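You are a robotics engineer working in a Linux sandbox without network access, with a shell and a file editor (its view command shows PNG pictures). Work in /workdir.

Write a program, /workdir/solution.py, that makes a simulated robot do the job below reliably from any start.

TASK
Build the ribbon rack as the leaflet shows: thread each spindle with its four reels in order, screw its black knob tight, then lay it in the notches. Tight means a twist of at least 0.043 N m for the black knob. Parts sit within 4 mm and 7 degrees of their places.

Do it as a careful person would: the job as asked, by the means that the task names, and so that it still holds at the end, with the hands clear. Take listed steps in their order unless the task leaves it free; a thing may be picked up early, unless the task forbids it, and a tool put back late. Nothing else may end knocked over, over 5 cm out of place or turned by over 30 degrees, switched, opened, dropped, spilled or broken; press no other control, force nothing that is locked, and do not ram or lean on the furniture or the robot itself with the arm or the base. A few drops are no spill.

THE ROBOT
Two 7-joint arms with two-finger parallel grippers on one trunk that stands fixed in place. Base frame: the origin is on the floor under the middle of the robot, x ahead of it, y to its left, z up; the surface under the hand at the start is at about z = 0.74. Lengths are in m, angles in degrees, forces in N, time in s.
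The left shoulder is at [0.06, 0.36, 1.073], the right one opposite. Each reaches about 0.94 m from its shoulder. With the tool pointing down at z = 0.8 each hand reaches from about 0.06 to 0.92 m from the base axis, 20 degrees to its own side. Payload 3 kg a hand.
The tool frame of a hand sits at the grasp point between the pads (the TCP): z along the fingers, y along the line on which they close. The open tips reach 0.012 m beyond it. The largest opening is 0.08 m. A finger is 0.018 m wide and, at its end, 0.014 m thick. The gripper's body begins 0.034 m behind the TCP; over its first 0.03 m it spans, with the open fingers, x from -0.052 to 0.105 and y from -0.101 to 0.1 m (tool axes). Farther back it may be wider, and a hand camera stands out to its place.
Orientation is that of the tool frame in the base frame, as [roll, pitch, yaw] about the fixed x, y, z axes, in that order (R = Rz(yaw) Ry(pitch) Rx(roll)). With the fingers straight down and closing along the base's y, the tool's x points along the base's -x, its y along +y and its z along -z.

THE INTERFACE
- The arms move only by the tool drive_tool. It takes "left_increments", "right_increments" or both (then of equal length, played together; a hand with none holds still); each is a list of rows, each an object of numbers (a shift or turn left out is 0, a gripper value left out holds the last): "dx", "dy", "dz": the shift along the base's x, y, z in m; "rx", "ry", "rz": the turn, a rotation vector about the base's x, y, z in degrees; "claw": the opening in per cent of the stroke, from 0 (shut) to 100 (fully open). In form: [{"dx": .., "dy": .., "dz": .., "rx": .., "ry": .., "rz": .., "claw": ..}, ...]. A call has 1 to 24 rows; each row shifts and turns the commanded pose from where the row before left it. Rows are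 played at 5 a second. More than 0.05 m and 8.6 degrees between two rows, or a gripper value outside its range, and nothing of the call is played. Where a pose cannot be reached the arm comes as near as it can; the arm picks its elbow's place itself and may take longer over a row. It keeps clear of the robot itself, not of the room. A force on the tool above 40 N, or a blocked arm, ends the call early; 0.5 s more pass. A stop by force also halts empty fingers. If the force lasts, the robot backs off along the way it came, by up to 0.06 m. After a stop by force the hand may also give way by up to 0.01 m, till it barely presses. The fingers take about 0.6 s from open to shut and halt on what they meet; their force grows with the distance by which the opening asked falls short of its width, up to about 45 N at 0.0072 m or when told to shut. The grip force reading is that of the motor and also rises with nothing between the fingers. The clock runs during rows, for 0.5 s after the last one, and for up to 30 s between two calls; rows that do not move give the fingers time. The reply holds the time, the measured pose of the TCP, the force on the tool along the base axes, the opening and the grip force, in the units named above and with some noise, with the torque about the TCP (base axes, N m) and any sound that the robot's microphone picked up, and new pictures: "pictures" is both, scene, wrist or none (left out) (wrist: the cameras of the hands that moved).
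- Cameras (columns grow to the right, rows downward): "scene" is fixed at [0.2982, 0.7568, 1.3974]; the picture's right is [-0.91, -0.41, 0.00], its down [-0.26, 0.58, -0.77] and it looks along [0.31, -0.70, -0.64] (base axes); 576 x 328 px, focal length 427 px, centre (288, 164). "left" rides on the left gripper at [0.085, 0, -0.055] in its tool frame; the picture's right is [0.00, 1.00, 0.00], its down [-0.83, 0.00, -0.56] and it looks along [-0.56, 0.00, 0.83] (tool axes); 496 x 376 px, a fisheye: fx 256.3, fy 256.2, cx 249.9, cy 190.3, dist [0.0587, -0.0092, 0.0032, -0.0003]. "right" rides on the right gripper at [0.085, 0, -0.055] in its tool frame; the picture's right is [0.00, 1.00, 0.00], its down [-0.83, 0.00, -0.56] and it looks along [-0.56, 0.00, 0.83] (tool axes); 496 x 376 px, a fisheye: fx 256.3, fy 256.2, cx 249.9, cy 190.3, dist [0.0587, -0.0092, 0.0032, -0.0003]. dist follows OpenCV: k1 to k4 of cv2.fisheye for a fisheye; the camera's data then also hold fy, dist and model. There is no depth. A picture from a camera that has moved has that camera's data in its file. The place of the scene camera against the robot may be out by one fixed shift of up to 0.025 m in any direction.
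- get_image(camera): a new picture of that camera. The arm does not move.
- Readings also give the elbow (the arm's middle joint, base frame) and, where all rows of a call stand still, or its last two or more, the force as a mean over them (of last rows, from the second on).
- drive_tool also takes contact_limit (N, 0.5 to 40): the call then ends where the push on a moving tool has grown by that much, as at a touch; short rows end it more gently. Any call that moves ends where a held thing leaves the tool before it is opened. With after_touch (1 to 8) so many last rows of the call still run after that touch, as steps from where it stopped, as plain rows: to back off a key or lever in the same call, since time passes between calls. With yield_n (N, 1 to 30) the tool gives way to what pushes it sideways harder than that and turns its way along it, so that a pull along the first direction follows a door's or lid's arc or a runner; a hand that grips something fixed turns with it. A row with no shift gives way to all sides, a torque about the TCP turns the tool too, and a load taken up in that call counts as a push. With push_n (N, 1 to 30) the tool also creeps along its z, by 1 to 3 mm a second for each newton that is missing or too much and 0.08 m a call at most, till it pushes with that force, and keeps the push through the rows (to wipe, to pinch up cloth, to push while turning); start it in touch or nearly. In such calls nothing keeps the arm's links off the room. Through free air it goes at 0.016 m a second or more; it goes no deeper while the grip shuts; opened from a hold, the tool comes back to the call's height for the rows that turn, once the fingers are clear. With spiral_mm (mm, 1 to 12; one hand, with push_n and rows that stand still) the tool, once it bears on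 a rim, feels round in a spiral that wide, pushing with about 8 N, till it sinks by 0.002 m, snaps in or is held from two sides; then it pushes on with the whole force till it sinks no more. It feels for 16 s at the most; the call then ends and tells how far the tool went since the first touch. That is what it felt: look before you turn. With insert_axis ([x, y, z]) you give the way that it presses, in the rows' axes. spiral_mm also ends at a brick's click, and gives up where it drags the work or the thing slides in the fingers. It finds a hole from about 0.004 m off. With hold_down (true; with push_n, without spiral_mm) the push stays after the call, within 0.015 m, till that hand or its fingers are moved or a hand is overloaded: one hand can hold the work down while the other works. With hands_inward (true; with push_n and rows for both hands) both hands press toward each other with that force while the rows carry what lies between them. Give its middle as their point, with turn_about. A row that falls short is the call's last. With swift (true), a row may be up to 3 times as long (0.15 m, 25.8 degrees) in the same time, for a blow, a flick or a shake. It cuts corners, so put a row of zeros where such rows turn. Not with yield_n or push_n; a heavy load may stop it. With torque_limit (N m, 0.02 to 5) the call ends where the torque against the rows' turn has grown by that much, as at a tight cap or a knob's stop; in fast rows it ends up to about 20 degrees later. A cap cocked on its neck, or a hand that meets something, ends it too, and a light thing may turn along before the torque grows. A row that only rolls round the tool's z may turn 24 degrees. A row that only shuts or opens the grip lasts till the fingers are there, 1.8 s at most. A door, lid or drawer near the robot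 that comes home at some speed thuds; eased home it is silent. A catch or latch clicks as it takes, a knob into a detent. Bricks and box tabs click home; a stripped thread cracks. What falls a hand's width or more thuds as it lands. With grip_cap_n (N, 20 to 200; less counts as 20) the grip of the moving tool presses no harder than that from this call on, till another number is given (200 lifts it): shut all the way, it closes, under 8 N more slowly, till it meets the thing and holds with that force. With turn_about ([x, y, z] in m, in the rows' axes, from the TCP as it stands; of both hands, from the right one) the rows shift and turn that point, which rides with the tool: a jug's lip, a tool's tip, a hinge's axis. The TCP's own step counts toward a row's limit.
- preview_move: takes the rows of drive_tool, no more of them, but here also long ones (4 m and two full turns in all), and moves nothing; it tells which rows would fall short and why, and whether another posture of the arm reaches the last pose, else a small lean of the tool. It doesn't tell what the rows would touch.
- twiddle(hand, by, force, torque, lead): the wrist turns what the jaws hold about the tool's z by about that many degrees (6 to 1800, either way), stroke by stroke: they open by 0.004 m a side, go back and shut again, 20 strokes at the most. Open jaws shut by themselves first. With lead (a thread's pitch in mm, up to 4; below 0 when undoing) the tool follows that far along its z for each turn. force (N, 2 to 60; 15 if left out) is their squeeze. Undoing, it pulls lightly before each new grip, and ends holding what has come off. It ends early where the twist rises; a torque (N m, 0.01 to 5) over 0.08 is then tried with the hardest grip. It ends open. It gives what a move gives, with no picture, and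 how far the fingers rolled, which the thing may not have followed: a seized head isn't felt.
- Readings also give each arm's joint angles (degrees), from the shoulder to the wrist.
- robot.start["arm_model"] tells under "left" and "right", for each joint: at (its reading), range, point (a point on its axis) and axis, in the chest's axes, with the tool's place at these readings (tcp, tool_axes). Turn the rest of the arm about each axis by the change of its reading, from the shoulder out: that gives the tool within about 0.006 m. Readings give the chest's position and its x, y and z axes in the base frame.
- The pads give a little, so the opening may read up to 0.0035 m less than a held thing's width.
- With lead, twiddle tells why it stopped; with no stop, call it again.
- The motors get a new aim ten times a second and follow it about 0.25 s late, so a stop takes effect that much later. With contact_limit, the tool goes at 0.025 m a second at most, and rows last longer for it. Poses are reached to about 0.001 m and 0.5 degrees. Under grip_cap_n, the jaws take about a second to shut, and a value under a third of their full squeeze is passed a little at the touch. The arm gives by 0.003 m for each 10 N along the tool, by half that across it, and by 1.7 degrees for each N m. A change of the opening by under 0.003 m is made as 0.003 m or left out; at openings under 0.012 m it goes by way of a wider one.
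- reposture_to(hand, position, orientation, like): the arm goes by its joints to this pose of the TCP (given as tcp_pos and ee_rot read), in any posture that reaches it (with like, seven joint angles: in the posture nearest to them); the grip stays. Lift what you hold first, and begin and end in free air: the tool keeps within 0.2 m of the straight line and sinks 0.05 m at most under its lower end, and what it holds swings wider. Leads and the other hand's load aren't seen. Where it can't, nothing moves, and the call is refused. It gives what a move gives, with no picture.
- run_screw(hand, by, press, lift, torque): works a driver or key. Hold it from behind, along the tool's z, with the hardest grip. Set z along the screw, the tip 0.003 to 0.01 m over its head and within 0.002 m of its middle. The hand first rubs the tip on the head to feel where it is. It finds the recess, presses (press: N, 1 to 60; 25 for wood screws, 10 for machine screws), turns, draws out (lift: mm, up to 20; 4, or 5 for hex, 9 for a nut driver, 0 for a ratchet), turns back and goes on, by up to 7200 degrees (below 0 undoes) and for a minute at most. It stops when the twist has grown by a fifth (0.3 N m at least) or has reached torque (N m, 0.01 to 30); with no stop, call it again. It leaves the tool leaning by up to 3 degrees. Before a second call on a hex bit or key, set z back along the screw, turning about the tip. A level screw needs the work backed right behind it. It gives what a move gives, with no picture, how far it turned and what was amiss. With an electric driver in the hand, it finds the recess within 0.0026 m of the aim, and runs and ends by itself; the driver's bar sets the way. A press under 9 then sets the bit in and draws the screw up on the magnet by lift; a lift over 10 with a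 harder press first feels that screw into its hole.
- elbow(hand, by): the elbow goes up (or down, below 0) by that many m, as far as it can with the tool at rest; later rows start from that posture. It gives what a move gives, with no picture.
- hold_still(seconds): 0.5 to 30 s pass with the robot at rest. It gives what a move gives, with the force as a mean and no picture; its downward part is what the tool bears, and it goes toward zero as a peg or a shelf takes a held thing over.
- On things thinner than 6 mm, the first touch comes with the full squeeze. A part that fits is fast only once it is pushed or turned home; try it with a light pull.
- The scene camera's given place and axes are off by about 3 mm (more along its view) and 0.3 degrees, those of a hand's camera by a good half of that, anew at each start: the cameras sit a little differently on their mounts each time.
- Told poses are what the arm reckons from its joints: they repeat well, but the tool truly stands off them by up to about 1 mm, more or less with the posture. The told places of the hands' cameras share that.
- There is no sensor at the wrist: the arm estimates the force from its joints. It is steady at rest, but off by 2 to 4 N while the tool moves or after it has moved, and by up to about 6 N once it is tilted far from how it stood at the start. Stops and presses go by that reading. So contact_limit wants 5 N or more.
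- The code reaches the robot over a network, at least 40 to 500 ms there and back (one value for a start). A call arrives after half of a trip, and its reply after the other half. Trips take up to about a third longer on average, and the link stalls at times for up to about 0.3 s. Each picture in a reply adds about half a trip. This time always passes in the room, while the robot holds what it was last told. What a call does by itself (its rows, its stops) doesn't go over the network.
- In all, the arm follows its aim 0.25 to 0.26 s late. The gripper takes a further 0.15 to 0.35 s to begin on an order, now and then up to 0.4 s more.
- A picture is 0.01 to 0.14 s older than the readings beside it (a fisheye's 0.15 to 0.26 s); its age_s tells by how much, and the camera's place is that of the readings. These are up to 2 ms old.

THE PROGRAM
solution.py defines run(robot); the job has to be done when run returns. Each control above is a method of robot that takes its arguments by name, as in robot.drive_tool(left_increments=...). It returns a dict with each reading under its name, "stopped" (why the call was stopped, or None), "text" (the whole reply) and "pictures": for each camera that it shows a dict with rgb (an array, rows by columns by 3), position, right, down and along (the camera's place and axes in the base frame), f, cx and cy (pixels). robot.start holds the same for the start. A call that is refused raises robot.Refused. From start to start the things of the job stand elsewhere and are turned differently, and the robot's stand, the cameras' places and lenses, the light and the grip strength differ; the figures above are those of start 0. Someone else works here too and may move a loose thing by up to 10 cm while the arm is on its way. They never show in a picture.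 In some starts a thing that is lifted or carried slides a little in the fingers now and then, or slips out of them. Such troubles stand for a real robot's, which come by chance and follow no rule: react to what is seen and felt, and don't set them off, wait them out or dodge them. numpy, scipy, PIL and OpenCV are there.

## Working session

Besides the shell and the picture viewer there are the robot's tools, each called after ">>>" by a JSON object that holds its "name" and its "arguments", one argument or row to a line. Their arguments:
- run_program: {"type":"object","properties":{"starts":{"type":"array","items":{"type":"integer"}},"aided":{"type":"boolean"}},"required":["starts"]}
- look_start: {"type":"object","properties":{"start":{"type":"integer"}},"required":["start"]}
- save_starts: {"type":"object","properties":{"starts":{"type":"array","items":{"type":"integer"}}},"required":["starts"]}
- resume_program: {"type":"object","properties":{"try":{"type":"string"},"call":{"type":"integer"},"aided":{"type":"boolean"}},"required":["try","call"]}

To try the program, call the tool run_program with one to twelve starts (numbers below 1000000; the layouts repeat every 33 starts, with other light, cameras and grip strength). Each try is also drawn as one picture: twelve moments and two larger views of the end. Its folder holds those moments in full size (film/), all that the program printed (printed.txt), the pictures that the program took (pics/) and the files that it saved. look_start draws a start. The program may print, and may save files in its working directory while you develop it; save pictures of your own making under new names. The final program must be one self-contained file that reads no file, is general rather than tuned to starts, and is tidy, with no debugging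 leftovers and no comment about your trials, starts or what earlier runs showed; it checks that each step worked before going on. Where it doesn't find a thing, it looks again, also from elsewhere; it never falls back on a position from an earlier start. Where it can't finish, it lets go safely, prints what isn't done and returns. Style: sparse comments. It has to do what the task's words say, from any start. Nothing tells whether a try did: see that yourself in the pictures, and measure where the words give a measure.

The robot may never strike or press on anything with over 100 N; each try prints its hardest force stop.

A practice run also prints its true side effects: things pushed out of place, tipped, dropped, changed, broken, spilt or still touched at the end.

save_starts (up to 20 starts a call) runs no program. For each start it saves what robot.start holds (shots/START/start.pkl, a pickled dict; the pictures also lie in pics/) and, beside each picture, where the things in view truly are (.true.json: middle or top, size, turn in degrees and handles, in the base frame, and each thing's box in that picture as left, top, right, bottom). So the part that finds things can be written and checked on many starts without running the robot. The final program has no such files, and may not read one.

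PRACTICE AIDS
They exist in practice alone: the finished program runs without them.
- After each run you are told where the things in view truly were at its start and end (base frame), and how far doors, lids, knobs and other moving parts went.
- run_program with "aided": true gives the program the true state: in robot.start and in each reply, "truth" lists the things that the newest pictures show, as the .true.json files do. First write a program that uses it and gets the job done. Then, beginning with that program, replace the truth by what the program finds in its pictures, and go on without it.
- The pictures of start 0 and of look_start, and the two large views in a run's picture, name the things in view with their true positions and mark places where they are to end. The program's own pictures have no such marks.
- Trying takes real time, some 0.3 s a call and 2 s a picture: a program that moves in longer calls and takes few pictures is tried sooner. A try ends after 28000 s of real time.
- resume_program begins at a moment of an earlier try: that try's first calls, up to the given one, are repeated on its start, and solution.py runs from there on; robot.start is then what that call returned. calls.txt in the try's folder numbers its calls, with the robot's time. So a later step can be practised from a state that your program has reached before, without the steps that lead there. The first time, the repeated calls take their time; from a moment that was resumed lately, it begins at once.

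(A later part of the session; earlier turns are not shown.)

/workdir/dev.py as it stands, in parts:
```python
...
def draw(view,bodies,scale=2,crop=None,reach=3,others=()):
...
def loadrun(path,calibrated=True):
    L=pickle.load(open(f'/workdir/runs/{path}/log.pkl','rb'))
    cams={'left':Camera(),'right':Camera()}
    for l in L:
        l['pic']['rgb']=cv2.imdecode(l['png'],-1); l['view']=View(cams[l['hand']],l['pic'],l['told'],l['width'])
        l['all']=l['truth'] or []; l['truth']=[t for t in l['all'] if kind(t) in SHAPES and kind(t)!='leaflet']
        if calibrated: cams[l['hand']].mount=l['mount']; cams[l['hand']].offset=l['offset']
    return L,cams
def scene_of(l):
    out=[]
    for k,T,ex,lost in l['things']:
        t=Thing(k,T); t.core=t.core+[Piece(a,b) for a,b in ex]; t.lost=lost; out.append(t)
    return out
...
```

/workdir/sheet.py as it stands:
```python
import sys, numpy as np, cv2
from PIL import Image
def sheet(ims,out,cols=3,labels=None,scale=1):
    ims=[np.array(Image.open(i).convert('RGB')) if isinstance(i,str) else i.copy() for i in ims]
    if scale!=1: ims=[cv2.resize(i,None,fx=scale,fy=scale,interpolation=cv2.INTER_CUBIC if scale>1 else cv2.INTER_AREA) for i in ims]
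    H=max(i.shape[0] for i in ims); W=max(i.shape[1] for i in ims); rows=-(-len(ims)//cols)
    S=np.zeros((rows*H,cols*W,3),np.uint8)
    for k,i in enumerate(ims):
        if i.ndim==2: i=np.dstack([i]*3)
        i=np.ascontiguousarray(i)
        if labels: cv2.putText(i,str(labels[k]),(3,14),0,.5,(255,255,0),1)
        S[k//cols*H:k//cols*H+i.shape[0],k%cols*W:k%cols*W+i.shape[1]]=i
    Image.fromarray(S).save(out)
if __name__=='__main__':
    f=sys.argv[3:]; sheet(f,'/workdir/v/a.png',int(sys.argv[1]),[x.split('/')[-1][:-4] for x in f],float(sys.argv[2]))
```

>>> {"name": "run_program", "arguments": {
  "starts": [33,34,35,36,37,38,39,40,41,42,43,44],
  "aided": true
}}

```text
start 33: the program ran to its end; ended at 725 s after 464 calls; force stops 0; side effects: none; picture: runs/031_start33/film.png
truly, at the start (base frame, m): rack base middle [0.616, 0.216, 0.747], turned 8.0 degrees; notched cheek middle [0.749, 0.45, 0.783], turned -95.0 degrees; notched cheek middle [0.744, 0.397, 0.783], turned -95.0 degrees; wooden spindle middle [0.766, 0.084, 0.807], turned 10.0 degrees; red ribbon reel middle [0.762, -0.127, 0.752], turned -57.0 degrees; orange ribbon reel middle [0.743, -0.049, 0.752], turned 87.0 degrees; yellow ribbon reel middle [0.499, 0.046, 0.752], turned -175.0 degrees; green ribbon reel middle [0.648, 0.059, 0.752], turned 41.0 degrees; wooden spindle middle [0.566, 0.35, 0.807], turned 152.0 degrees; teal ribbon reel middle [0.574, -0.043, 0.752], turned 148.0 degrees; blue ribbon reel middle [0.526, -0.175, 0.752], turned 7.0 degrees; purple ribbon reel middle [0.829, 0.17, 0.752], turned -45.0 degrees; pink ribbon reel middle [0.671, -0.14, 0.752], turned -145.0 degrees; black knob middle [0.799, 0.258, 0.755], turned -168.0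 degrees; black knob middle [0.497, 0.381, 0.755], turned -86.0 degrees; cheek block middle [0.747, 0.424, 0.748], turned -95.0 degrees
truly, at the end (base frame, m): rack base middle [0.616, 0.216, 0.747], turned 8.0 degrees; notched cheek middle [0.714, 0.229, 0.754], turned 8.0 degrees; notched cheek middle [0.558, 0.208, 0.781], turned -172.0 degrees; wooden spindle middle [0.766, 0.084, 0.807], turned 10.0 degrees; red ribbon reel middle [0.762, -0.127, 0.752], turned -57.0 degrees; orange ribbon reel middle [0.743, -0.049, 0.752], turned 87.0 degrees; yellow ribbon reel middle [0.499, 0.046, 0.752], turned -175.0 degrees; green ribbon reel middle [0.648, 0.059, 0.752], turned 41.0 degrees; wooden spindle middle [0.566, 0.35, 0.807], turned 152.0 degrees; teal ribbon reel middle [0.574, -0.043, 0.752], turned 148.0 degrees; blue ribbon reel middle [0.526, -0.175, 0.752], turned 7.0 degrees; purple ribbon reel middle [0.829, 0.17, 0.752], turned -45.0 degrees; pink ribbon reel middle [0.671, -0.14, 0.752], turned -145.0 degrees; black knob middle [0.799, 0.258, 0.755], turned -168.0 degrees; black knob middle [0.497, 0.381, 0.755], turned -86.0 degrees; cheek block middle [0.747, 0.424, 0.748], turned -95.0 degrees

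start 34: the program ran to its end; ended at 1476 s after 772 calls; force stops 0; side effects: none; picture: runs/031_start34/film.png
truly, at the start (base frame, m): rack base middle [0.571, 0.125, 0.747], turned -174.0 degrees; notched cheek middle [0.793, 0.291, 0.783], turned -90.0 degrees; notched cheek middle [0.793, 0.237, 0.783], turned -90.0 degrees; wooden spindle middle [0.863, 0.358, 0.807], turned 149.0 degrees; red ribbon reel middle [0.518, -0.176, 0.752], turned 68.0 degrees; orange ribbon reel middle [0.628, -0.155, 0.752], turned 74.0 degrees; yellow ribbon reel middle [0.676, -0.07, 0.752], turned -110.0 degrees; green ribbon reel middle [0.792, -0.043, 0.752], turned 124.0 degrees; wooden spindle middle [0.796, 0.051, 0.807], turned -15.0 degrees; teal ribbon reel middle [0.681, -0.337, 0.752], turned 159.0 degrees; blue ribbon reel middle [0.721, 0.124, 0.752], turned -116.0 degrees; purple ribbon reel middle [0.552, -0.26, 0.752], turned -23.0 degrees; pink ribbon reel middle [0.521, -0.018, 0.752], turned -160.0 degrees; black knob middle [0.607, 0.35, 0.755], turned -149.0 degrees; black knob middle [0.787, 0.415, 0.755], turned 125.0 degrees; cheek block middle [0.793, 0.264, 0.748], turned -90.0 degrees
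truly, at the end (base frame, m): rack base middle [0.571, 0.125, 0.747], turned -174.0 degrees; notched cheek middle [0.629, 0.132, 0.781], turned -174.0 degrees; notched cheek middle [0.512, 0.119, 0.781], turned -174.0 degrees; wooden spindle middle [0.586, 0.093, 0.796], turned 96.0 degrees; red ribbon reel middle [0.604, 0.163, 0.795], turned 96.0 degrees; orange ribbon reel middle [0.578, 0.161, 0.795], turned 96.0 degrees; yellow ribbon reel middle [0.554, 0.158, 0.795], turned 96.0 degrees; green ribbon reel middle [0.529, 0.155, 0.795], turned 96.0 degrees; wooden spindle middle [0.579, 0.161, 0.796], turned -84.0 degrees; teal ribbon reel middle [0.611, 0.095, 0.795], turned -84.0 degrees; blue ribbon reel middle [0.585, 0.093, 0.795], turned -84.0 degrees; purple ribbon reel middle [0.561, 0.09, 0.795], turned -84.0 degrees; pink ribbon reel middle [0.537, 0.087, 0.795], turned -62.0 degrees; black knob middle [0.502, 0.152, 0.796], turned -84.0 degrees; black knob middle [0.51, 0.084, 0.796], turned -84.0 degrees

start 35: the program ran to its end; ended at 1248 s after 730 calls; force stops 0; side effects: none; picture: runs/031_start35/film.png
truly, at the start (base frame, m): rack base middle [0.614, 0.074, 0.747], turned 102.0 degrees; notched cheek middle [0.731, 0.32, 0.783], turned -89.0 degrees; notched cheek middle [0.733, 0.266, 0.783], turned -89.0 degrees; wooden spindle middle [0.546, 0.225, 0.807], turned 118.0 degrees; red ribbon reel middle [0.823, -0.037, 0.752], turned -87.0 degrees; orange ribbon reel middle [0.569, -0.165, 0.752], turned -176.0 degrees; yellow ribbon reel middle [0.588, -0.34, 0.752], turned -91.0 degrees; green ribbon reel middle [0.649, -0.117, 0.752], turned -9.0 degrees; wooden spindle middle [0.839, 0.412,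 0.807], turned -106.0 degrees; teal ribbon reel middle [0.8, -0.141, 0.752], turned 71.0 degrees; blue ribbon reel middle [0.673, -0.242, 0.752], turned -9.0 degrees; purple ribbon reel middle [0.517, -0.091, 0.752], turned 77.0 degrees; pink ribbon reel middle [0.785, 0.089, 0.752], turned 28.0 degrees; black knob middle [0.701, 0.428, 0.755], turned -87.0 degrees; black knob middle [0.516, 0.361, 0.755], turned 90.0 degrees; cheek block middle [0.732, 0.293, 0.748], turned -89.0 degrees
truly, at the end (base frame, m): rack base middle [0.614, 0.074, 0.747], turned 101.0 degrees; notched cheek middle [0.626, 0.016, 0.781], turned -79.0 degrees; notched cheek middle [0.603, 0.131, 0.781], turned -79.0 degrees; wooden spindle middle [0.651, 0.068, 0.796], turned 11.0 degrees; red ribbon reel middle [0.655, 0.043, 0.795], turned -169.0 degrees; orange ribbon reel middle [0.651, 0.069, 0.795], turned -169.0 degrees; yellow ribbon reel middle [0.646, 0.093, 0.795], turned -169.0 degrees; green ribbon reel middle [0.641, 0.117, 0.795], turned 11.0 degrees; wooden spindle middle [0.583, 0.054, 0.796], turned -169.0 degrees; teal ribbon reel middle [0.588, 0.029, 0.795], turned 11.0 degrees; blue ribbon reel middle [0.583, 0.055, 0.795], turned -168.0 degrees; purple ribbon reel middle [0.578, 0.079, 0.795], turned 11.0 degrees; pink ribbon reel middle [0.573, 0.103, 0.795], turned -168.0 degrees; black knob middle [0.568, 0.13, 0.796], turned -169.0 degrees; black knob middle [0.636, 0.144, 0.796], turned 11.0 degrees

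start 36: the program ran to its end; ended at 1227 s after 719 calls; force stops 0; side effects: none; picture: runs/031_start36/film.png
truly, at the start (base frame, m): rack base middle [0.583, 0.185, 0.747], turned -5.0 degrees; notched cheek middle [0.781, 0.296, 0.783], turned -87.0 degrees; notched cheek middle [0.784, 0.242, 0.783], turned -87.0 degrees; wooden spindle middle [0.651, 0.334, 0.807], turned -34.0 degrees; red ribbon reel middle [0.639, -0.194, 0.752], turned -151.0 degrees; orange ribbon reel middle [0.524, -0.103, 0.752], turned -33.0 degrees; yellow ribbon reel middle [0.755, -0.137, 0.752], turned -41.0 degrees; green ribbon reel middle [0.734, -0.241, 0.752], turned -146.0 degrees; wooden spindle middle [0.773, 0.145, 0.807], turned 32.0 degrees; teal ribbon reel middle [0.602, -0.321, 0.752], turned -81.0 degrees; blue ribbon reel middle [0.693, 0.032, 0.752], turned -31.0 degrees; purple ribbon reel middle [0.618, -0.059, 0.752], turned -83.0 degrees; pink ribbon reel middle [0.81, -0.013, 0.752], turned 120.0 degrees; black knob middle [0.559, 0.421, 0.755], turned 168.0 degrees; black knob middle [0.901, 0.33, 0.755], turned 164.0 degrees; cheek block middle [0.782, 0.269, 0.748], turned -87.0 degrees
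truly, at the end (base frame, m): rack base middle [0.583, 0.185, 0.747], turned -5.0 degrees; notched cheek middle [0.641, 0.18, 0.781], turned 175.0 degrees; notched cheek middle [0.524, 0.191, 0.781], turned 175.0 degrees; wooden spindle middle [0.573, 0.22, 0.796], turned -95.0 degrees; red ribbon reel middle [0.542, 0.155, 0.795], turned 85.0 degrees; orange ribbon reel middle [0.567, 0.153, 0.795], turned 85.0 degrees; yellow ribbon reel middle [0.592, 0.151, 0.795], turned 85.0 degrees; green ribbon reel middle [0.617, 0.148, 0.795], turned 85.0 degrees; wooden spindle middle [0.568, 0.153, 0.796], turned 85.0 degrees; teal ribbon reel middle [0.548, 0.222, 0.795], turned -95.0 degrees; blue ribbon reel middle [0.574, 0.22, 0.795], turned -95.0 degrees; purple ribbon reel middle [0.598, 0.218, 0.795], turned -95.0 degrees; pink ribbon reel middle [0.622, 0.216, 0.795], turned 85.0 degrees; black knob middle [0.645, 0.146, 0.796], turned -83.0 degrees; black knob middle [0.65, 0.213, 0.796], turned -95.0 degrees

start 37: the program ran to its end; ended at 1109 s after 710 calls; force stops 0; side effects: none; picture: runs/031_start37/film.png
truly, at the start (base frame, m): rack base middle [0.667, 0.163, 0.747], turned -81.0 degrees; notched cheek middle [0.676, 0.375, 0.783], turned -111.0 degrees; notched cheek middle [0.657, 0.325, 0.783], turned -111.0 degrees; wooden spindle middle [0.535, 0.045, 0.807], turned 7.0 degrees; red ribbon reel middle [0.814, 0.217, 0.752], turned 84.0 degrees; orange ribbon reel middle [0.675, 0.007, 0.752], turned -31.0 degrees; yellow ribbon reel middle [0.788, -0.151, 0.752], turned -10.0 degrees; green ribbon reel middle [0.814, 0.099, 0.752], turned 25.0 degrees; wooden spindle middle [0.495, 0.306, 0.807], turned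 164.0 degrees; teal ribbon reel middle [0.677, -0.276, 0.752], turned -147.0 degrees; blue ribbon reel middle [0.54, -0.052, 0.752], turned 54.0 degrees; purple ribbon reel middle [0.576, -0.163, 0.752], turned 154.0 degrees; pink ribbon reel middle [0.521, 0.178, 0.752], turned 123.0 degrees; black knob middle [0.541, 0.418, 0.755], turned 140.0 degrees; black knob middle [0.556, 0.355, 0.755], turned 58.0 degrees; cheek block middle [0.667, 0.35, 0.748], turned -111.0 degrees
truly, at the end (base frame, m): rack base middle [0.667, 0.163, 0.747], turned -81.0 degrees; notched cheek middle [0.676, 0.105, 0.781], turned -81.0 degrees; notched cheek middle [0.658, 0.222, 0.781], turned -81.0 degrees; wooden spindle middle [0.631, 0.17, 0.796], turned 9.0 degrees; red ribbon reel middle [0.627, 0.196, 0.795], turned 9.0 degrees; orange ribbon reel middle [0.631, 0.17, 0.795], turned 9.0 degrees; yellow ribbon reel middle [0.635, 0.146, 0.795], turned 9.0 degrees; green ribbon reel middle [0.638, 0.122, 0.795], turned -171.0 degrees; wooden spindle middle [0.698, 0.181, 0.796], turned -171.0 degrees; teal ribbon reel middle [0.694, 0.206, 0.795], turned -171.0 degrees; blue ribbon reel middle [0.698, 0.18, 0.795], turned -172.0 degrees; purple ribbon reel middle [0.702, 0.156, 0.795], turned -171.0 degrees; pink ribbon reel middle [0.705, 0.132, 0.795], turned -171.0 degrees; black knob middle [0.643, 0.094, 0.796], turned 9.0 degrees; black knob middle [0.71, 0.105, 0.796], turned -171.0 degrees; cheek block middle [0.667, 0.35, 0.748], turned -111.0 degrees

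start 38: the program ran to its end; ended at 1092 s after 696 calls; force stops 0; side effects: none; picture: runs/031_start38/film.png
truly, at the start (base frame, m): rack base middle [0.633, -0.002, 0.747], turned 175.0 degrees; notched cheek middle [0.617, 0.207, 0.783], turned -66.0 degrees; notched cheek middle [0.639, 0.158, 0.783], turned -66.0 degrees; wooden spindle middle [0.545, 0.326, 0.807], turned -11.0 degrees; red ribbon reel middle [0.59, -0.254, 0.752], turned 101.0 degrees; orange ribbon reel middle [0.588, -0.144, 0.752], turned 59.0 degrees; yellow ribbon reel middle [0.7, -0.18, 0.752], turned 160.0 degrees; green ribbon reel middle [0.81, -0.22, 0.752], turned -86.0 degrees; wooden spindle middle [0.77, 0.204, 0.807], turned -151.0 degrees; teal ribbon reel middle [0.629, -0.413, 0.752], turned -72.0 degrees; blue ribbon reel middle [0.824, -0.013, 0.752], turned -34.0 degrees; purple ribbon reel middle [0.826, -0.105, 0.752], turned 101.0 degrees; pink ribbon reel middle [0.513, -0.332, 0.752], turned -20.0 degrees; black knob middle [0.826, 0.287, 0.755], turned 121.0 degrees; black knob middle [0.504, 0.046, 0.755], turned 96.0 degrees; cheek block middle [0.628, 0.182, 0.748], turned -66.0 degrees
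truly, at the end (base frame, m): rack base middle [0.633, -0.003, 0.747], turned 176.0 degrees; notched cheek middle [0.692, -0.007, 0.781], turned 175.0 degrees; notched cheek middle [0.575, 0.002, 0.781], turned -5.0 degrees; wooden spindle middle [0.643, -0.038, 0.796], turned -94.0 degrees; red ribbon reel middle [0.674, 0.028, 0.795], turned -94.0 degrees; orange ribbon reel middle [0.647, 0.03, 0.795], turned 86.0 degrees; yellow ribbon reel middle [0.623, 0.032, 0.795], turned -94.0 degrees; green ribbon reel middle [0.599, 0.034, 0.795], turned -95.0 degrees; wooden spindle middle [0.648, 0.03, 0.796], turned -94.0 degrees; teal ribbon reel middle [0.669, -0.039, 0.795], turned -94.0 degrees; blue ribbon reel middle [0.642, -0.037, 0.795], turned 86.0 degrees; purple ribbon reel middle [0.618, -0.036, 0.795], turned 86.0 degrees; pink ribbon reel middle [0.594, -0.034, 0.795], turned -100.0 degrees; black knob middle [0.567, -0.032, 0.796], turned -94.0 degrees; black knob middle [0.571, 0.036, 0.796], turned -94.0 degrees

start 39: the program ran to its end; ended at 1229 s after 831 calls; force stops 1, the hardest at 40 N; side effects: none; picture: runs/031_start39/film.png
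truly, at the start (base frame, m): rack base middle [0.68, -0.01, 0.747], turned -90.0 degrees; notched cheek middle [0.753, 0.206, 0.783], turned -112.0 degrees; notched cheek middle [0.733, 0.156, 0.783], turned -112.0 degrees; wooden spindle middle [0.538, 0.266, 0.807], turned -127.0 degrees; red ribbon reel middle [0.573, -0.38, 0.752], turned -109.0 degrees; orange ribbon reel middle [0.824, -0.278, 0.752], turned -139.0 degrees; yellow ribbon reel middle [0.625, -0.264, 0.752], turned 17.0 degrees; green ribbon reel middle [0.816, -0.044, 0.752], turned -34.0 degrees; wooden spindle middle [0.529, 0.057, 0.807], turned 128.0 degrees; teal ribbon reel middle [0.696, -0.165, 0.752], turned -78.0 degrees; blue ribbon reel middle [0.563, -0.145, 0.752], turned 68.0 degrees; purple ribbon reel middle [0.727, -0.354, 0.752], turned -108.0 degrees; pink ribbon reel middle [0.787, -0.167, 0.752], turned -32.0 degrees; black knob middle [0.6, 0.139, 0.755], turned -176.0 degrees; black knob middle [0.548, -0.052, 0.755], turned 56.0 degrees; cheek block middle [0.743, 0.181, 0.748], turned -112.0 degrees
truly, at the end (base frame, m): rack base middle [0.68, -0.009, 0.747], turned -90.0 degrees; notched cheek middle [0.68, -0.068, 0.781], turned -89.0 degrees; notched cheek middle [0.679, 0.05, 0.781], turned -89.0 degrees; wooden spindle middle [0.714, 0.003, 0.796], turned -179.0 degrees; red ribbon reel middle [0.645, 0.028, 0.795], turned 0.0 degrees; orange ribbon reel middle [0.645, 0.002, 0.795], turned 0.0 degrees; yellow ribbon reel middle [0.645, -0.022, 0.795], turned 0.0 degrees; green ribbon reel middle [0.645, -0.047, 0.795], turned 0.0 degrees; wooden spindle middle [0.645, 0.003, 0.796], turned -180.0 degrees; teal ribbon reel middle [0.713, 0.028, 0.795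], turned -179.0 degrees; blue ribbon reel middle [0.714, 0.002, 0.795], turned 1.0 degrees; purple ribbon reel middle [0.714, -0.022, 0.795], turned 0.0 degrees; pink ribbon reel middle [0.714, -0.047, 0.795], turned 1.0 degrees; black knob middle [0.714, -0.074, 0.796], turned -179.0 degrees; black knob middle [0.645, -0.074, 0.796], turned -180.0 degrees

start 40: the program ran to its end; ended at 1392 s after 745 calls; force stops 0; side effects: none; picture: runs/031_start40/film.png
truly, at the start (base frame, m): rack base middle [0.661, 0.198, 0.747], turned 70.0 degrees; notched cheek middle [0.686, 0.416, 0.783], turned -99.0 degrees; notched cheek middle [0.677, 0.362, 0.783], turned -99.0 degrees; wooden spindle middle [0.502, 0.125, 0.807], turned -26.0 degrees; red ribbon reel middle [0.742, -0.026, 0.752], turned 171.0 degrees; orange ribbon reel middle [0.626, -0.054, 0.752], turned -137.0 degrees; yellow ribbon reel middle [0.642, 0.035, 0.752], turned 130.0 degrees; green ribbon reel middle [0.822, 0.055, 0.752], turned 158.0 degrees; wooden spindle middle [0.619, 0.541, 0.807], turned -62.0 degrees; teal ribbon reel middle [0.737, -0.124, 0.752], turned 15.0 degrees; blue ribbon reel middle [0.519, 0.371, 0.752], turned -105.0 degrees; purple ribbon reel middle [0.514, -0.158, 0.752], turned -36.0 degrees; pink ribbon reel middle [0.547, 0.025, 0.752], turned 174.0 degrees; black knob middle [0.519, 0.251, 0.755], turned -30.0 degrees; black knob middle [0.552, 0.531, 0.755], turned 94.0 degrees; cheek block middle [0.681, 0.389, 0.748], turned -99.0 degrees
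truly, at the end (base frame, m): rack base middle [0.661, 0.198, 0.747], turned 70.0 degrees; notched cheek middle [0.64, 0.143, 0.781], turned -110.0 degrees; notched cheek middle [0.681, 0.254, 0.781], turned -110.0 degrees; wooden spindle middle [0.688, 0.175, 0.796], turned 160.0 degrees; red ribbon reel middle [0.68, 0.151, 0.795], turned -20.0 degrees; orange ribbon reel middle [0.688, 0.176, 0.795], turned -20.0 degrees; yellow ribbon reel middle [0.697, 0.199, 0.795], turned -20.0 degrees; green ribbon reel middle [0.705, 0.222, 0.795], turned -19.0 degrees; wooden spindle middle [0.624, 0.198, 0.796], turned -20.0 degrees; teal ribbon reel middle [0.615, 0.174, 0.795], turned 160.0 degrees; blue ribbon reel middle [0.624, 0.199, 0.795], turned -20.0 degrees; purple ribbon reel middle [0.632, 0.222, 0.795], turned -20.0 degrees; pink ribbon reel middle [0.64, 0.245, 0.795], turned 160.0 degrees; black knob middle [0.715, 0.247, 0.796], turned 160.0 degrees; black knob middle [0.65, 0.27, 0.796], turned 160.0 degrees; cheek block middle [0.681, 0.389, 0.748], turned -99.0 degrees

start 41: the program ran to its end; ended at 1179 s after 784 calls; force stops 0; side effects: none; picture: runs/031_start41/film.png
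truly, at the start (base frame, m): rack base middle [0.68, 0.09, 0.747], turned -90.0 degrees; notched cheek middle [0.755, 0.302, 0.783], turned -90.0 degrees; notched cheek middle [0.755, 0.248, 0.783], turned -90.0 degrees; wooden spindle middle [0.827, 0.121, 0.807], turned -67.0 degrees; red ribbon reel middle [0.651, -0.125, 0.752], turned -43.0 degrees; orange ribbon reel middle [0.743, -0.09, 0.752], turned 98.0 degrees; yellow ribbon reel middle [0.525, 0.018, 0.752], turned 28.0 degrees; green ribbon reel middle [0.539, 0.134, 0.752], turned -43.0 degrees; wooden spindle middle [0.614, 0.239, 0.807], turned -50.0 degrees; teal ribbon reel middle [0.814, -0.102, 0.752], turned -179.0 degrees; blue ribbon reel middle [0.834, -0.246, 0.752], turned 109.0 degrees; purple ribbon reel middle [0.715, -0.233, 0.752], turned -5.0 degrees; pink ribbon reel middle [0.522, -0.101, 0.752], turned -55.0 degrees; black knob middle [0.615, 0.36, 0.755], turned -72.0 degrees; black knob middle [0.757, 0.375, 0.755], turned -127.0 degrees; cheek block middle [0.755, 0.275, 0.748], turned -90.0 degrees
truly, at the end (base frame, m): rack base middle [0.68, 0.09, 0.747], turned -90.0 degrees; notched cheek middle [0.679, 0.032, 0.781], turned -90.0 degrees; notched cheek middle [0.679, 0.149, 0.781], turned -90.0 degrees; wooden spindle middle [0.645, 0.103, 0.796], turned 0.0 degrees; red ribbon reel middle [0.645, 0.129, 0.795], turned 0.0 degrees; orange ribbon reel middle [0.645, 0.105, 0.795], turned 0.0 degrees; yellow ribbon reel middle [0.645, 0.078, 0.795], turned 0.0 degrees; green ribbon reel middle [0.645, 0.053, 0.795], turned 180.0 degrees; wooden spindle middle [0.713, 0.103, 0.796], turned -180.0 degrees; teal ribbon reel middle [0.713, 0.129, 0.795], turned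 -180.0 degrees; blue ribbon reel middle [0.713, 0.102, 0.795], turned 0.0 degrees; purple ribbon reel middle [0.713, 0.078, 0.795], turned 0.0 degrees; pink ribbon reel middle [0.714, 0.054, 0.795], turned 0.0 degrees; black knob middle [0.645, 0.026, 0.796], turned 0.0 degrees; black knob middle [0.714, 0.026, 0.796], turned -180.0 degrees

start 42: the program ran to its end; ended at 1257 s after 729 calls; force stops 0; side effects: none; picture: runs/031_start42/film.png
truly, at the start (base frame, m): rack base middle [0.73, 0.14, 0.747], turned -90.0 degrees; notched cheek middle [0.796, 0.331, 0.783], turned -94.0 degrees; notched cheek middle [0.792, 0.277, 0.783], turned -94.0 degrees; wooden spindle middle [0.535, 0.157, 0.807], turned 50.0 degrees; red ribbon reel middle [0.731, -0.312, 0.752], turned -80.0 degrees; orange ribbon reel middle [0.6, -0.234, 0.752], turned -43.0 degrees; yellow ribbon reel middle [0.733, -0.027, 0.752], turned 143.0 degrees; green ribbon reel middle [0.642, -0.042, 0.752], turned 162.0 degrees; wooden spindle middle [0.681, 0.415, 0.807], turned -82.0 degrees; teal ribbon reel middle [0.828, -0.038, 0.752], turned -178.0 degrees; blue ribbon reel middle [0.553, 0.034, 0.752], turned -74.0 degrees; purple ribbon reel middle [0.915, -0.134, 0.752], turned -77.0 degrees; pink ribbon reel middle [0.637, -0.14, 0.752], turned -97.0 degrees; black knob middle [0.62, 0.263, 0.755], turned 141.0 degrees; black knob middle [0.687, 0.315, 0.755], turned -141.0 degrees; cheek block middle [0.794, 0.304, 0.748], turned -94.0 degrees
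truly, at the end (base frame, m): rack base middle [0.73, 0.14, 0.747], turned -90.0 degrees; notched cheek middle [0.73, 0.081, 0.781], turned -90.0 degrees; notched cheek middle [0.73, 0.199, 0.781], turned -90.0 degrees; wooden spindle middle [0.696, 0.152, 0.796], turned 0.0 degrees; red ribbon reel middle [0.696, 0.178, 0.795], turned 0.0 degrees; orange ribbon reel middle [0.696, 0.151, 0.795], turned 0.0 degrees; yellow ribbon reel middle [0.695, 0.127, 0.795], turned 180.0 degrees; green ribbon reel middle [0.695, 0.103, 0.795], turned 180.0 degrees; wooden spindle middle [0.763, 0.153, 0.796], turned 180.0 degrees; teal ribbon reel middle [0.763, 0.178, 0.795], turned 1.0 degrees; blue ribbon reel middle [0.763, 0.152, 0.795], turned 0.0 degrees; purple ribbon reel middle [0.763, 0.127, 0.795], turned 0.0 degrees; pink ribbon reel middle [0.763, 0.103, 0.795], turned 180.0 degrees; black knob middle [0.696, 0.075, 0.796], turned 180.0 degrees; black knob middle [0.763, 0.076, 0.796], turned -180.0 degrees

start 43: the program ran to its end; ended at 1291 s after 864 calls; force stops 0; side effects: none; picture: runs/031_start43/film.png
truly, at the start (base frame, m): rack base middle [0.675, 0.191, 0.747], turned -85.0 degrees; notched cheek middle [0.761, 0.415, 0.783], turned -117.0 degrees; notched cheek middle [0.737, 0.367, 0.783], turned -117.0 degrees; wooden spindle middle [0.834, 0.102, 0.807], turned 32.0 degrees; red ribbon reel middle [0.626, -0.093, 0.752], turned 140.0 degrees; orange ribbon reel middle [0.528, -0.056, 0.752], turned 18.0 degrees; yellow ribbon reel middle [0.758, -0.124, 0.752], turned -156.0 degrees; green ribbon reel middle [0.535, 0.13, 0.752], turned -156.0 degrees; wooden spindle middle [0.518, 0.246, 0.807], turned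 2.0 degrees; teal ribbon reel middle [0.813, -0.019, 0.752], turned 8.0 degrees; blue ribbon reel middle [0.585, -0.221, 0.752], turned 31.0 degrees; purple ribbon reel middle [0.727, 0.011, 0.752], turned -112.0 degrees; pink ribbon reel middle [0.623, 0.05, 0.752], turned -69.0 degrees; black knob middle [0.578, 0.429, 0.755], turned 12.0 degrees; black knob middle [0.637, 0.379, 0.755], turned 135.0 degrees; cheek block middle [0.749, 0.391, 0.748], turned -117.0 degrees
truly, at the end (base frame, m): rack base middle [0.675, 0.191, 0.747], turned -85.0 degrees; notched cheek middle [0.669, 0.25, 0.781], turned -85.0 degrees; notched cheek middle [0.679, 0.132, 0.781], turned -85.0 degrees; wooden spindle middle [0.639, 0.201, 0.796], turned 5.0 degrees; red ribbon reel middle [0.637, 0.227, 0.795], turned -175.0 degrees; orange ribbon reel middle [0.639, 0.2, 0.795], turned 5.0 degrees; yellow ribbon reel middle [0.642, 0.176, 0.795], turned 5.0 degrees; green ribbon reel middle [0.644, 0.152, 0.795], turned -175.0 degrees; wooden spindle middle [0.707, 0.207, 0.796], turned 4.0 degrees; teal ribbon reel middle [0.705, 0.232, 0.795], turned 5.0 degrees; blue ribbon reel middle [0.706, 0.208, 0.795], turned 5.0 degrees; purple ribbon reel middle [0.709, 0.182, 0.795], turned -176.0 degrees; pink ribbon reel middle [0.711, 0.158, 0.795], turned -175.0 degrees; black knob middle [0.646, 0.124, 0.796], turned 5.0 degrees; black knob middle [0.713, 0.13, 0.796], turned -175.0 degrees; cheek block middle [0.749, 0.392, 0.748], turned -116.0 degrees

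start 44: the program ran to its end; ended at 1234 s after 701 calls; force stops 0; side effects: none; picture: runs/031_start44/film.png
truly, at the start (base frame, m): rack base middle [0.698, 0.11, 0.747], turned -89.0 degrees; notched cheek middle [0.768, 0.296, 0.783], turned -90.0 degrees; notched cheek middle [0.769, 0.242, 0.783], turned -90.0 degrees; wooden spindle middle [0.71, 0.381, 0.807], turned -81.0 degrees; red ribbon reel middle [0.792, -0.06, 0.752], turned -94.0 degrees; orange ribbon reel middle [0.526, -0.165, 0.752], turned -146.0 degrees; yellow ribbon reel middle [0.748, -0.143, 0.752], turned 40.0 degrees; green ribbon reel middle [0.564, -0.078, 0.752], turned 16.0 degrees; wooden spindle middle [0.549, 0.025, 0.807], turned -8.0 degrees; teal ribbon reel middle [0.6, -0.337, 0.752], turned 7.0 degrees; blue ribbon reel middle [0.614, 0.291, 0.752], turned -64.0 degrees; purple ribbon reel middle [0.758, -0.244, 0.752], turned 48.0 degrees; pink ribbon reel middle [0.846, 0.058, 0.752], turned -68.0 degrees; black knob middle [0.708, -0.055, 0.755], turned -158.0 degrees; black knob middle [0.571, 0.171, 0.755], turned -101.0 degrees; cheek block middle [0.769, 0.269, 0.748], turned -90.0 degrees
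truly, at the end (base frame, m): rack base middle [0.698, 0.11, 0.747], turned -89.0 degrees; notched cheek middle [0.699, 0.051, 0.781], turned -89.0 degrees; notched cheek middle [0.697, 0.169, 0.781], turned -89.0 degrees; wooden spindle middle [0.731, 0.122, 0.796], turned -179.0 degrees; red ribbon reel middle [0.663, 0.147, 0.795], turned -179.0 degrees; orange ribbon reel middle [0.663, 0.123, 0.795], turned -179.0 degrees; yellow ribbon reel middle [0.664, 0.096, 0.795], turned 1.0 degrees; green ribbon reel middle [0.664, 0.072, 0.795], turned 1.0 degrees; wooden spindle middle [0.663, 0.121, 0.796], turned 1.0 degrees; teal ribbon reel middle [0.731, 0.148, 0.795], turned 1.0 degrees; blue ribbon reel middle [0.731, 0.121, 0.795], turned 0.0 degrees; purple ribbon reel middle [0.731, 0.097, 0.795], turned 1.0 degrees; pink ribbon reel middle [0.732, 0.073, 0.795], turned 1.0 degrees; black knob middle [0.732, 0.045, 0.796], turned 1.0 degrees; black knob middle [0.664, 0.044, 0.796], turned 1.0 degrees
```

```bash
cd /workdir; python3 rep.py 031 | cut -c1-200
```

```text
== 031_start33
[94] drive_tool travel/move/drive ['stopped in row 14 (left hand): the held thing left the tool; the commanded pose is now the measured one']
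Trouble: the cheek slipped out.
[149] #34 t222 search cheek lost False [0.6804 0.2252 0.7644] tilt 108 err [-0.6 0.6 -0.5]
Trouble: no way to move the cheek to a free place.
Trouble: no way to move the cheek to a free place.
Trouble: no way to move the cheek to a free place.
Trouble: no way to move the cheek to a free place.
Trouble: no way to move the cheek to a free place.
Trouble: no way to move the cheek to a free place.
Not done: the cheek is not on the base; the red reel is not on the front spindle; the orange reel is not on the front spindle; the yellow reel is not on the front spindle
cpu 63.868562772 calls 464
  end cheekx2 [ 39.9  -0.8 -27. ] spindlex2 [ 142.2 -117.6   11.5] reelx8 [ 192.5 -408.7  -43.5] knobx2 [-160.4  146.   -40.5]
== 031_start34
[66] drive_tool travel/move/drive ['stopped in row 4 (left hand): the held thing left the tool; the commanded pose is now the measured one']
Trouble: the cheek slipped out.
[125] #29 t240 search cheek lost False [0.7934 0.2368 0.7468] tilt 1 err [ 0.8 -0.8 -1.2]
  turns [286. 284. 284. 284. 285. 130.   1.]
  turns [285. 284. 284. 284. 284. 125.   4.]
#127 grasp spindle q 0.68 moved [2.5 0.5 5.2] [-0. -1.9 0.1] err [-0.1 -1.1 -0.3]
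The rack is built.
cpu 47.051105939 calls 772
  end cheekx2 [ 0.6 -0.9  0. ] spindlex2 [ 0.4 -1.   0.5] reelx8 [ 2.6 -1.1 -0.5] knobx2 [-0.5  0.4  0.5]
== 031_start35
  turns [284. 284. 284. 284. 285. 130.   0.]
#83 g/pick pink q 0.00 n 165 moved [0. 0. 0.] err [-13.2 -95.6 0. ]
Trouble: the pink reel is not where it was.
[524] #97 t862 search pink lost False [0.7979 0.1841 0.74 ] tilt 0 err [-0.1 0.1 0. ]
  turns [284. 284. 284. 285. 284. 124.   7.]
The rack is built.
cpu 45.838698549 calls 730
  end cheekx2 [-0.9 -0.7  0. ] spindlex2 [-1.7 -1.2  0.5] reelx8 [-3.2 -1.4 -0.5] knobx2 [-1.8 -1.   0.5]
== 031_start36
  turns [283. 284. 283. 284. 284. 137.   3.   5.]
#66 grasp spindle q 0.69 moved [1.6 1. 6. ] [-0. -2.3 0.5] err [ 0.9 0.6 -1.1]
  turns [284. 285. 285. 284. 284. 129.   1.]
[675] elbow [ 31.9 12.5 -66.9] -> [-30.6 2.3 -2.6] stopped-big
The rack is built.
cpu 40.727995686 calls 719
  end cheekx2 [-0.8  0.8  0. ] spindlex2 [-1.   0.8  0.5] reelx8 [-2.2  0.9 -0.5] knobx2 [-1.2  0.6  0.5]
== 031_start37
  turns [284. 283. 284. 285. 282. 134.   0.   1.]
  turns [284. 284. 284. 283. 283. 126.   7.   1.]
The rack is built.
cpu 38.286057106 calls 710
  end cheekx2 [-0.7  0.3  0. ] spindlex2 [-0.9 -0.6  0.5] reelx8 [-2.9 -1.3 -0.5] knobx2 [-1.5 -0.6  0.5]
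== 031_start38
[237] elbow [-46.8 5.9 67.7] -> [-21. -1.1 41.9] stopped-big
  turns [285. 284. 284. 285. 285. 129.   0.   0.]
  turns [284. 286. 283. 285. 279. 124.  10.]
The rack is built.
cpu 37.351745696 calls 696
  end cheekx2 [-0.8 -0.9  0. ] spindlex2 [-0.7  0.2  0.5] reelx8 [-2.7 -0.7 -0.5] knobx2 [-1.7 -0.6  0.5]
== 031_start39
[179] drive_tool travel/move/drive ['stopped in row 4 (right hand): the held thing left the tool; the commanded pose is now the measured one']
Trouble: the orange reel slipped out.
[235] #48 t315 search orange lost False [ 0.825 -0.2788 0.74 ] tilt 0 err [0. 0.2 0. ]
[414] drive_tool close_on/jaws/drive ['stopped in row 2 (right hand): the force on the tool passed its limit at 40 N (the readings are from after the stop); the commanded
  turns [284. 284. 284. 284. 284. 132.  -1.   1.]
  turns [283. 282. 281. 283. 282. 145.   7.   1.]
The rack is built.
cpu 57.697527133 calls 831
  end cheekx2 [ 0. -1.  0.] spindlex2 [ 0.  -1.   0.5] reelx8 [ 2.  -1.  -0.5] knobx2 [-0.5 -1.   0.5]
== 031_start40
Trouble: the left arm fell short.
  turns [284. 285. 284. 285. 285. 126.   3.   0.]
[407] elbow [ 32. 12.4 -67.1] -> [-22.8 2. -10.6] stopped-big
  turns [285. 284. 285. 284. 285. 126.   5.]
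The rack is built.
cpu 40.946315841 calls 745
  end cheekx2 [0.5 0.9 0. ] spindlex2 [-0.7  0.8  0.5] reelx8 [-2.3  1.8 -0.5] knobx2 [-1.6  1.   0.5]
== 031_start41
[114] #22 t157 lower cheek at [0.6794 0.032 0.7443] dz -1.7 F [0.5 0.2 1.5] err [ 0.4 0.1 -2.7]
  turns [284. 285. 284. 284. 284. 129.   3.   0.]
[393] elbow [ 34.8 14.1 -70.2] -> [-24. 2.1 -9.3] stopped-big
#75 g/pick teal q 0.00 n 165 moved [0. 0. 0.] err [43.9 51.4 0. ]
Trouble: the teal reel is not where it was.
[511] #89 t752 search teal lost False [ 0.7701 -0.1533 0.74 ] tilt 0 err [ 0.1 -0.3 0. ]
  turns [284. 284. 282. 284. 284. 133.   6.]
The rack is built.
cpu 46.137175992 calls 784
  end cheekx2 [-1. -1.  0.] spindlex2 [-1.  -1.   0.5] reelx8 [-3.  -1.  -0.5] knobx2 [-1.5 -1.   0.5]
== 031_start42
  turns [285. 283. 286. 284. 283. 129.   0.   1.]
#69 g/pick teal q 0.00 n 162 moved [0. 0. 0.] err [ 67.4 -47.2 0. ]
Trouble: the teal reel is not where it was.
[446] #83 t764 search teal lost False [0.7588 0.0093 0.74 ] tilt 0 err [-1.2 0.3 0. ]
  turns [285. 285. 285. 285. 284. 130.   0.]
The rack is built.
cpu 49.849615766 calls 729
  end cheekx2 [ 0. -0.  0.] spindlex2 [-1.  -1.   0.5] reelx8 [-2.  -1.  -0.5] knobx2 [-1.5 -1.   0.5]
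== 031_start43
#16 grasp cheek q 0.93 moved [-0. 0.1 2.1] [ 0. 0.6 -0.1] err [ 1.7 -0. -2.7]
[153] drive_tool travel/move/drive ['heard: thud', 'stopped in row 5 (left hand): the held thing left the tool; the commanded pose is now the measured one']
Trouble: the red reel slipped out.
[212] #43 t291 search red lost False [ 0.6254 -0.0902 0.74 ] tilt 0 err [-0.6 -0.2 0. ]
  turns [284. 284. 285. 284. 284. 126.   3.]
#105 g/pick pink q 0.00 n 163 moved [0. 0. 0.] err [-59. 71.4 0. ]
Trouble: the pink reel is not where it was.
[645] #119 t925 search pink lost False [ 0.682 -0.0228 0.74 ] tilt 0 err [ 0. -0.8 0. ]
[763] #136 t1124 knob_height 0.39 q 0.49 n 116
  turns [285. 285. 284. 285. 283. 140.   0.]
The rack is built.
cpu 61.604171224 calls 864
  end cheekx2 [-0.3 -1.2  0. ] spindlex2 [-1.2 -1.   0.5] reelx8 [-3.2 -1.6 -0.5] knobx2 [-1.4 -1.5  0.5]
== 031_start44
  turns [284. 284. 283. 281. 285. 133.   3.   0.]
#66 grasp spindle q 0.64 moved [2.1 0.2 5.4] [-0. -1.6 -0. ] err [ 0. -0.9 -1. ]
  turns [284. 285. 284. 284. 284. 133.  -1.   0.]
The rack is built.
cpu 38.531842312 calls 701
  end cheekx2 [-0.  0.  0.] spindlex2 [ 0.6 -0.8  0.5] reelx8 [-1.6 -1.2 -0.5] knobx2 [-0.1 -1.1  0.5]
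```

```bash
cd /workdir && grep -n -B6 -A6 "passed its limit" runs/031_start39/printed.txt | cut -c1-220; head -20 runs/031_start33/printed.txt | cut -c1-200; grep -B8 -A3 "fell short" runs/031_start40/printed.txt | cut -c1-200; python3 - <<'EOF'
from dev import *
L,_=loadrun('031_start33')
print([(i,l['tag']) for i,l in enumerate(L[14:36],14)])
ims=[]
for n in (21,22,23,27,30,34):
    l=L[n]; S=[t for t in scene_of(L[36]) if t.kind in ('cheek',)]
    ims.append(draw(l['view'],[t.body for t in S],1))
sheet(ims,'/workdir/v/a.png',3,[str(n) for n in (21,22,23,27,30,34)])
print([t for t in L[34]['all'] if 'notched' in t['name']])
for t in scene_of(L[36]):
    if t.kind=='cheek': print(t.T)
EOF
```

```text
77-    [391] stroke [16.0, 15.1, 3.7] knob [0.552, -0.23, 0.885] -117.0 spindle 104.0 j7 75.8
78-    #75 g/knob_height spindle q 0.69 n 364 moved [ 0.3 -0.4  0. ] err [ 0.9 -0.6 -0. ]
79-[396] #75 t553 knob_height 0.91 q 0.70 n 118
80-    [405] stroke [15.3, 15.6, 2.4] knob [0.552, -0.23, 0.885] -41.0 spindle 104.0 j7 74.9
81-    #76 g/knob_height spindle q 0.69 n 363 moved [0.6 0.3 0. ] err [ 0.5 -0.3 -0. ]
82-[410] #76 t577 knob_height 0.01 q 0.62 n 118
83:   [414] drive_tool close_on/jaws/drive ['stopped in row 2 (right hand): the force on the tool passed its limit at 40 N (the readings are from after the stop); the commanded pose is now the measured one']
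84-    [418] stroke [15.6, 14.8, 3.0] knob [0.553, -0.231, 0.884] 34.0 spindle -49.0 j7 74.3
85-    #77 g/knob_height spindle q 0.73 n 361 moved [ 1.3 -0.8  0. ] err [ 0.9 -0.2 -0. ]
86-[423] #77 t600 knob_height -0.35 q 0.69 n 116
87-    [432] stroke [15.0, 17.0, 2.3] knob [0.554, -0.232, 0.884] 110.0 spindle 26.0 j7 71.6
88-    #78 g/knob_height spindle q 0.77 n 363 moved [-0.  -1.8  0. ] err [ 0.8 -1.  -0. ]
89-[437] #78 t624 knob_height -0.60 q 0.70 n 116
[55] #13 t77 take_stock leaflet [0.888 0.08  0.74 ] -4
    #14 g/pick cheek q 0.88 n 191 moved [ 0.3 -0.   0. ] err [-0.5 -0.4 -0.2]
[66] #15 t108 pick cheek left lean 0 cost 0.0 w 0.0091
    #16 grasp cheek q 0.92 moved [ 0.4 -0.2  1.6] [0.2 0.8 0. ] err [ 0.4 -1.4 -1.4]
    #16 lower/hover base q 0.76 n 364 moved [-0.8 -0.5  0. ] err [-0.8 -0.4 -0. ]
    #17 grasp cheek q 0.91 moved [ 0.6 -0.2  0.1] [ 0.2  0.6 -0. ] err [-0.1 -1.4 -1.3]
    #17 lower/hover base q 0.79 n 360 moved [ 0.1 -0.   0. ] err [-0.7 -0.4 -0. ]
[80] #17 t124 lower cheek at [0.5577 0.207  0.7449] dz -1.1 F [-0.2 -0.8  1. ] err [-0.3 -2.  -1.1]
[84] #18 t127 seated cheek True q 0.87 n 188
    #19 g/pick cheek q 0.89 n 192 moved [ 0.6 -0.1  0. ] err [-0.3  0.3 -0.2]
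[93] #20 t138 pick cheek left lean 0 cost 0.0 w 0.0091
   [94] drive_tool travel/move/drive ['stopped in row 14 (left hand): the held thing left the tool; the commanded pose is now the measured one']
Trouble: the cheek slipped out.
[149] #34 t222 seated cheek True q 0.75 n 817
[149] #34 t222 seated cheek False q 0.25 n 1070
[149] #34 t222 search cheek lost False [0.6804 0.2252 0.7644] tilt 108 err [-0.6  0.6 -0.5]
Trouble: no way to move the cheek to a free place.
    [180] elbow [  3.6   5.9 -37.2] -> [-20.9   1.4 -12.2] 
    [199] elbow [-1.1 16.4 30.2] -> [ 43.   11.5 -14.4] 
    [206] elbow [ 70.1  23.5 -35.9] -> [39.2 13.7 -2.2] 
[207] #43 t353 lower green at [ 0.6107 -0.1505  0.8442] dz 0.2 F [-0.4  2.1  0.7] err [0.6 1.4 0.2]
[213] #45 t359 seated green True q 0.94 n 148
    #46 g/pick knob q 0.90 n 86 moved [0.  0.2 0. ] err [-0.6 -0.1  0.5]
[222] #47 t374 pick knob left lean 0 cost 0.0 w 0.0294
    #48 grasp knob q 0.94 moved [-0.9  0.   0.9] [ 0.  -0.1 -0. ] err [ 0.  -0.3 -0.6]
    #48 put_knob/hover spindle q 0.81 n 241 moved [-0.3 -0.1  0. ] err [ 0.5 -0.5 -0. ]
    #49 grasp knob q 0.92 moved [-0.1 -0.   0.1] [ 0.  0. -0.] err [ 0.8  0.6 -0.7]
    #49 put_knob/hover spindle q 0.85 n 242 moved [ 0.  -0.1  0. ] err [ 0.5 -0.6 -0. ]
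Trouble: the left arm fell short.
    [235] elbow [ 29.9  -9.9 -38.6] -> [ -9.4 -10.   -0.1] 
    [251] elbow [-0.4 15.3 30.7] -> [ 41.   10.2 -11.3] 
    [258] elbow [ 67.4  21.4 -31.3] -> [40.1 12.9 -2. ] 
[(14, 'lift/g/pick'), (15, 'lift/g/pick'), (16, 'g/lower/hover'), (17, 'g/lower/hover'), (18, 'put_cheek/let_go'), (19, 'lift/g/pick'), (20, 'lift/g/pick'), (21, 'survey'), (22, 'survey'), (23, 'survey'), (24, 'survey'), (25, 'survey'), (26, 'survey'), (27, 'survey'), (28, 'survey'), (29, 'survey'), (30, 'survey'), (31, 'survey'), (32, 'survey'), (33, 'survey'), (34, 'survey'), (35, 'survey')]
[{'name': 'notched cheek', 'centre': [0.714, 0.229, 0.754], 'size': [0.009, 0.12, 0.07], 'yaw': 8.0, 'tilt': 107, 'foot_top_z': [0.74, 0.769]}, {'name': 'notched cheek', 'centre': [0.558, 0.208, 0.781], 'size': [0.009, 0.12, 0.07], 'yaw': -172.0, 'tilt': 0, 'foot_top_z': [0.746, 0.816]}]
[[-0.3066 -0.1344  0.9423  0.6804]
 [-0.0488  0.9909  0.1254  0.2252]
 [-0.9506 -0.0075 -0.3104  0.7644]
 [ 0.      0.      0.      1.    ]]
```

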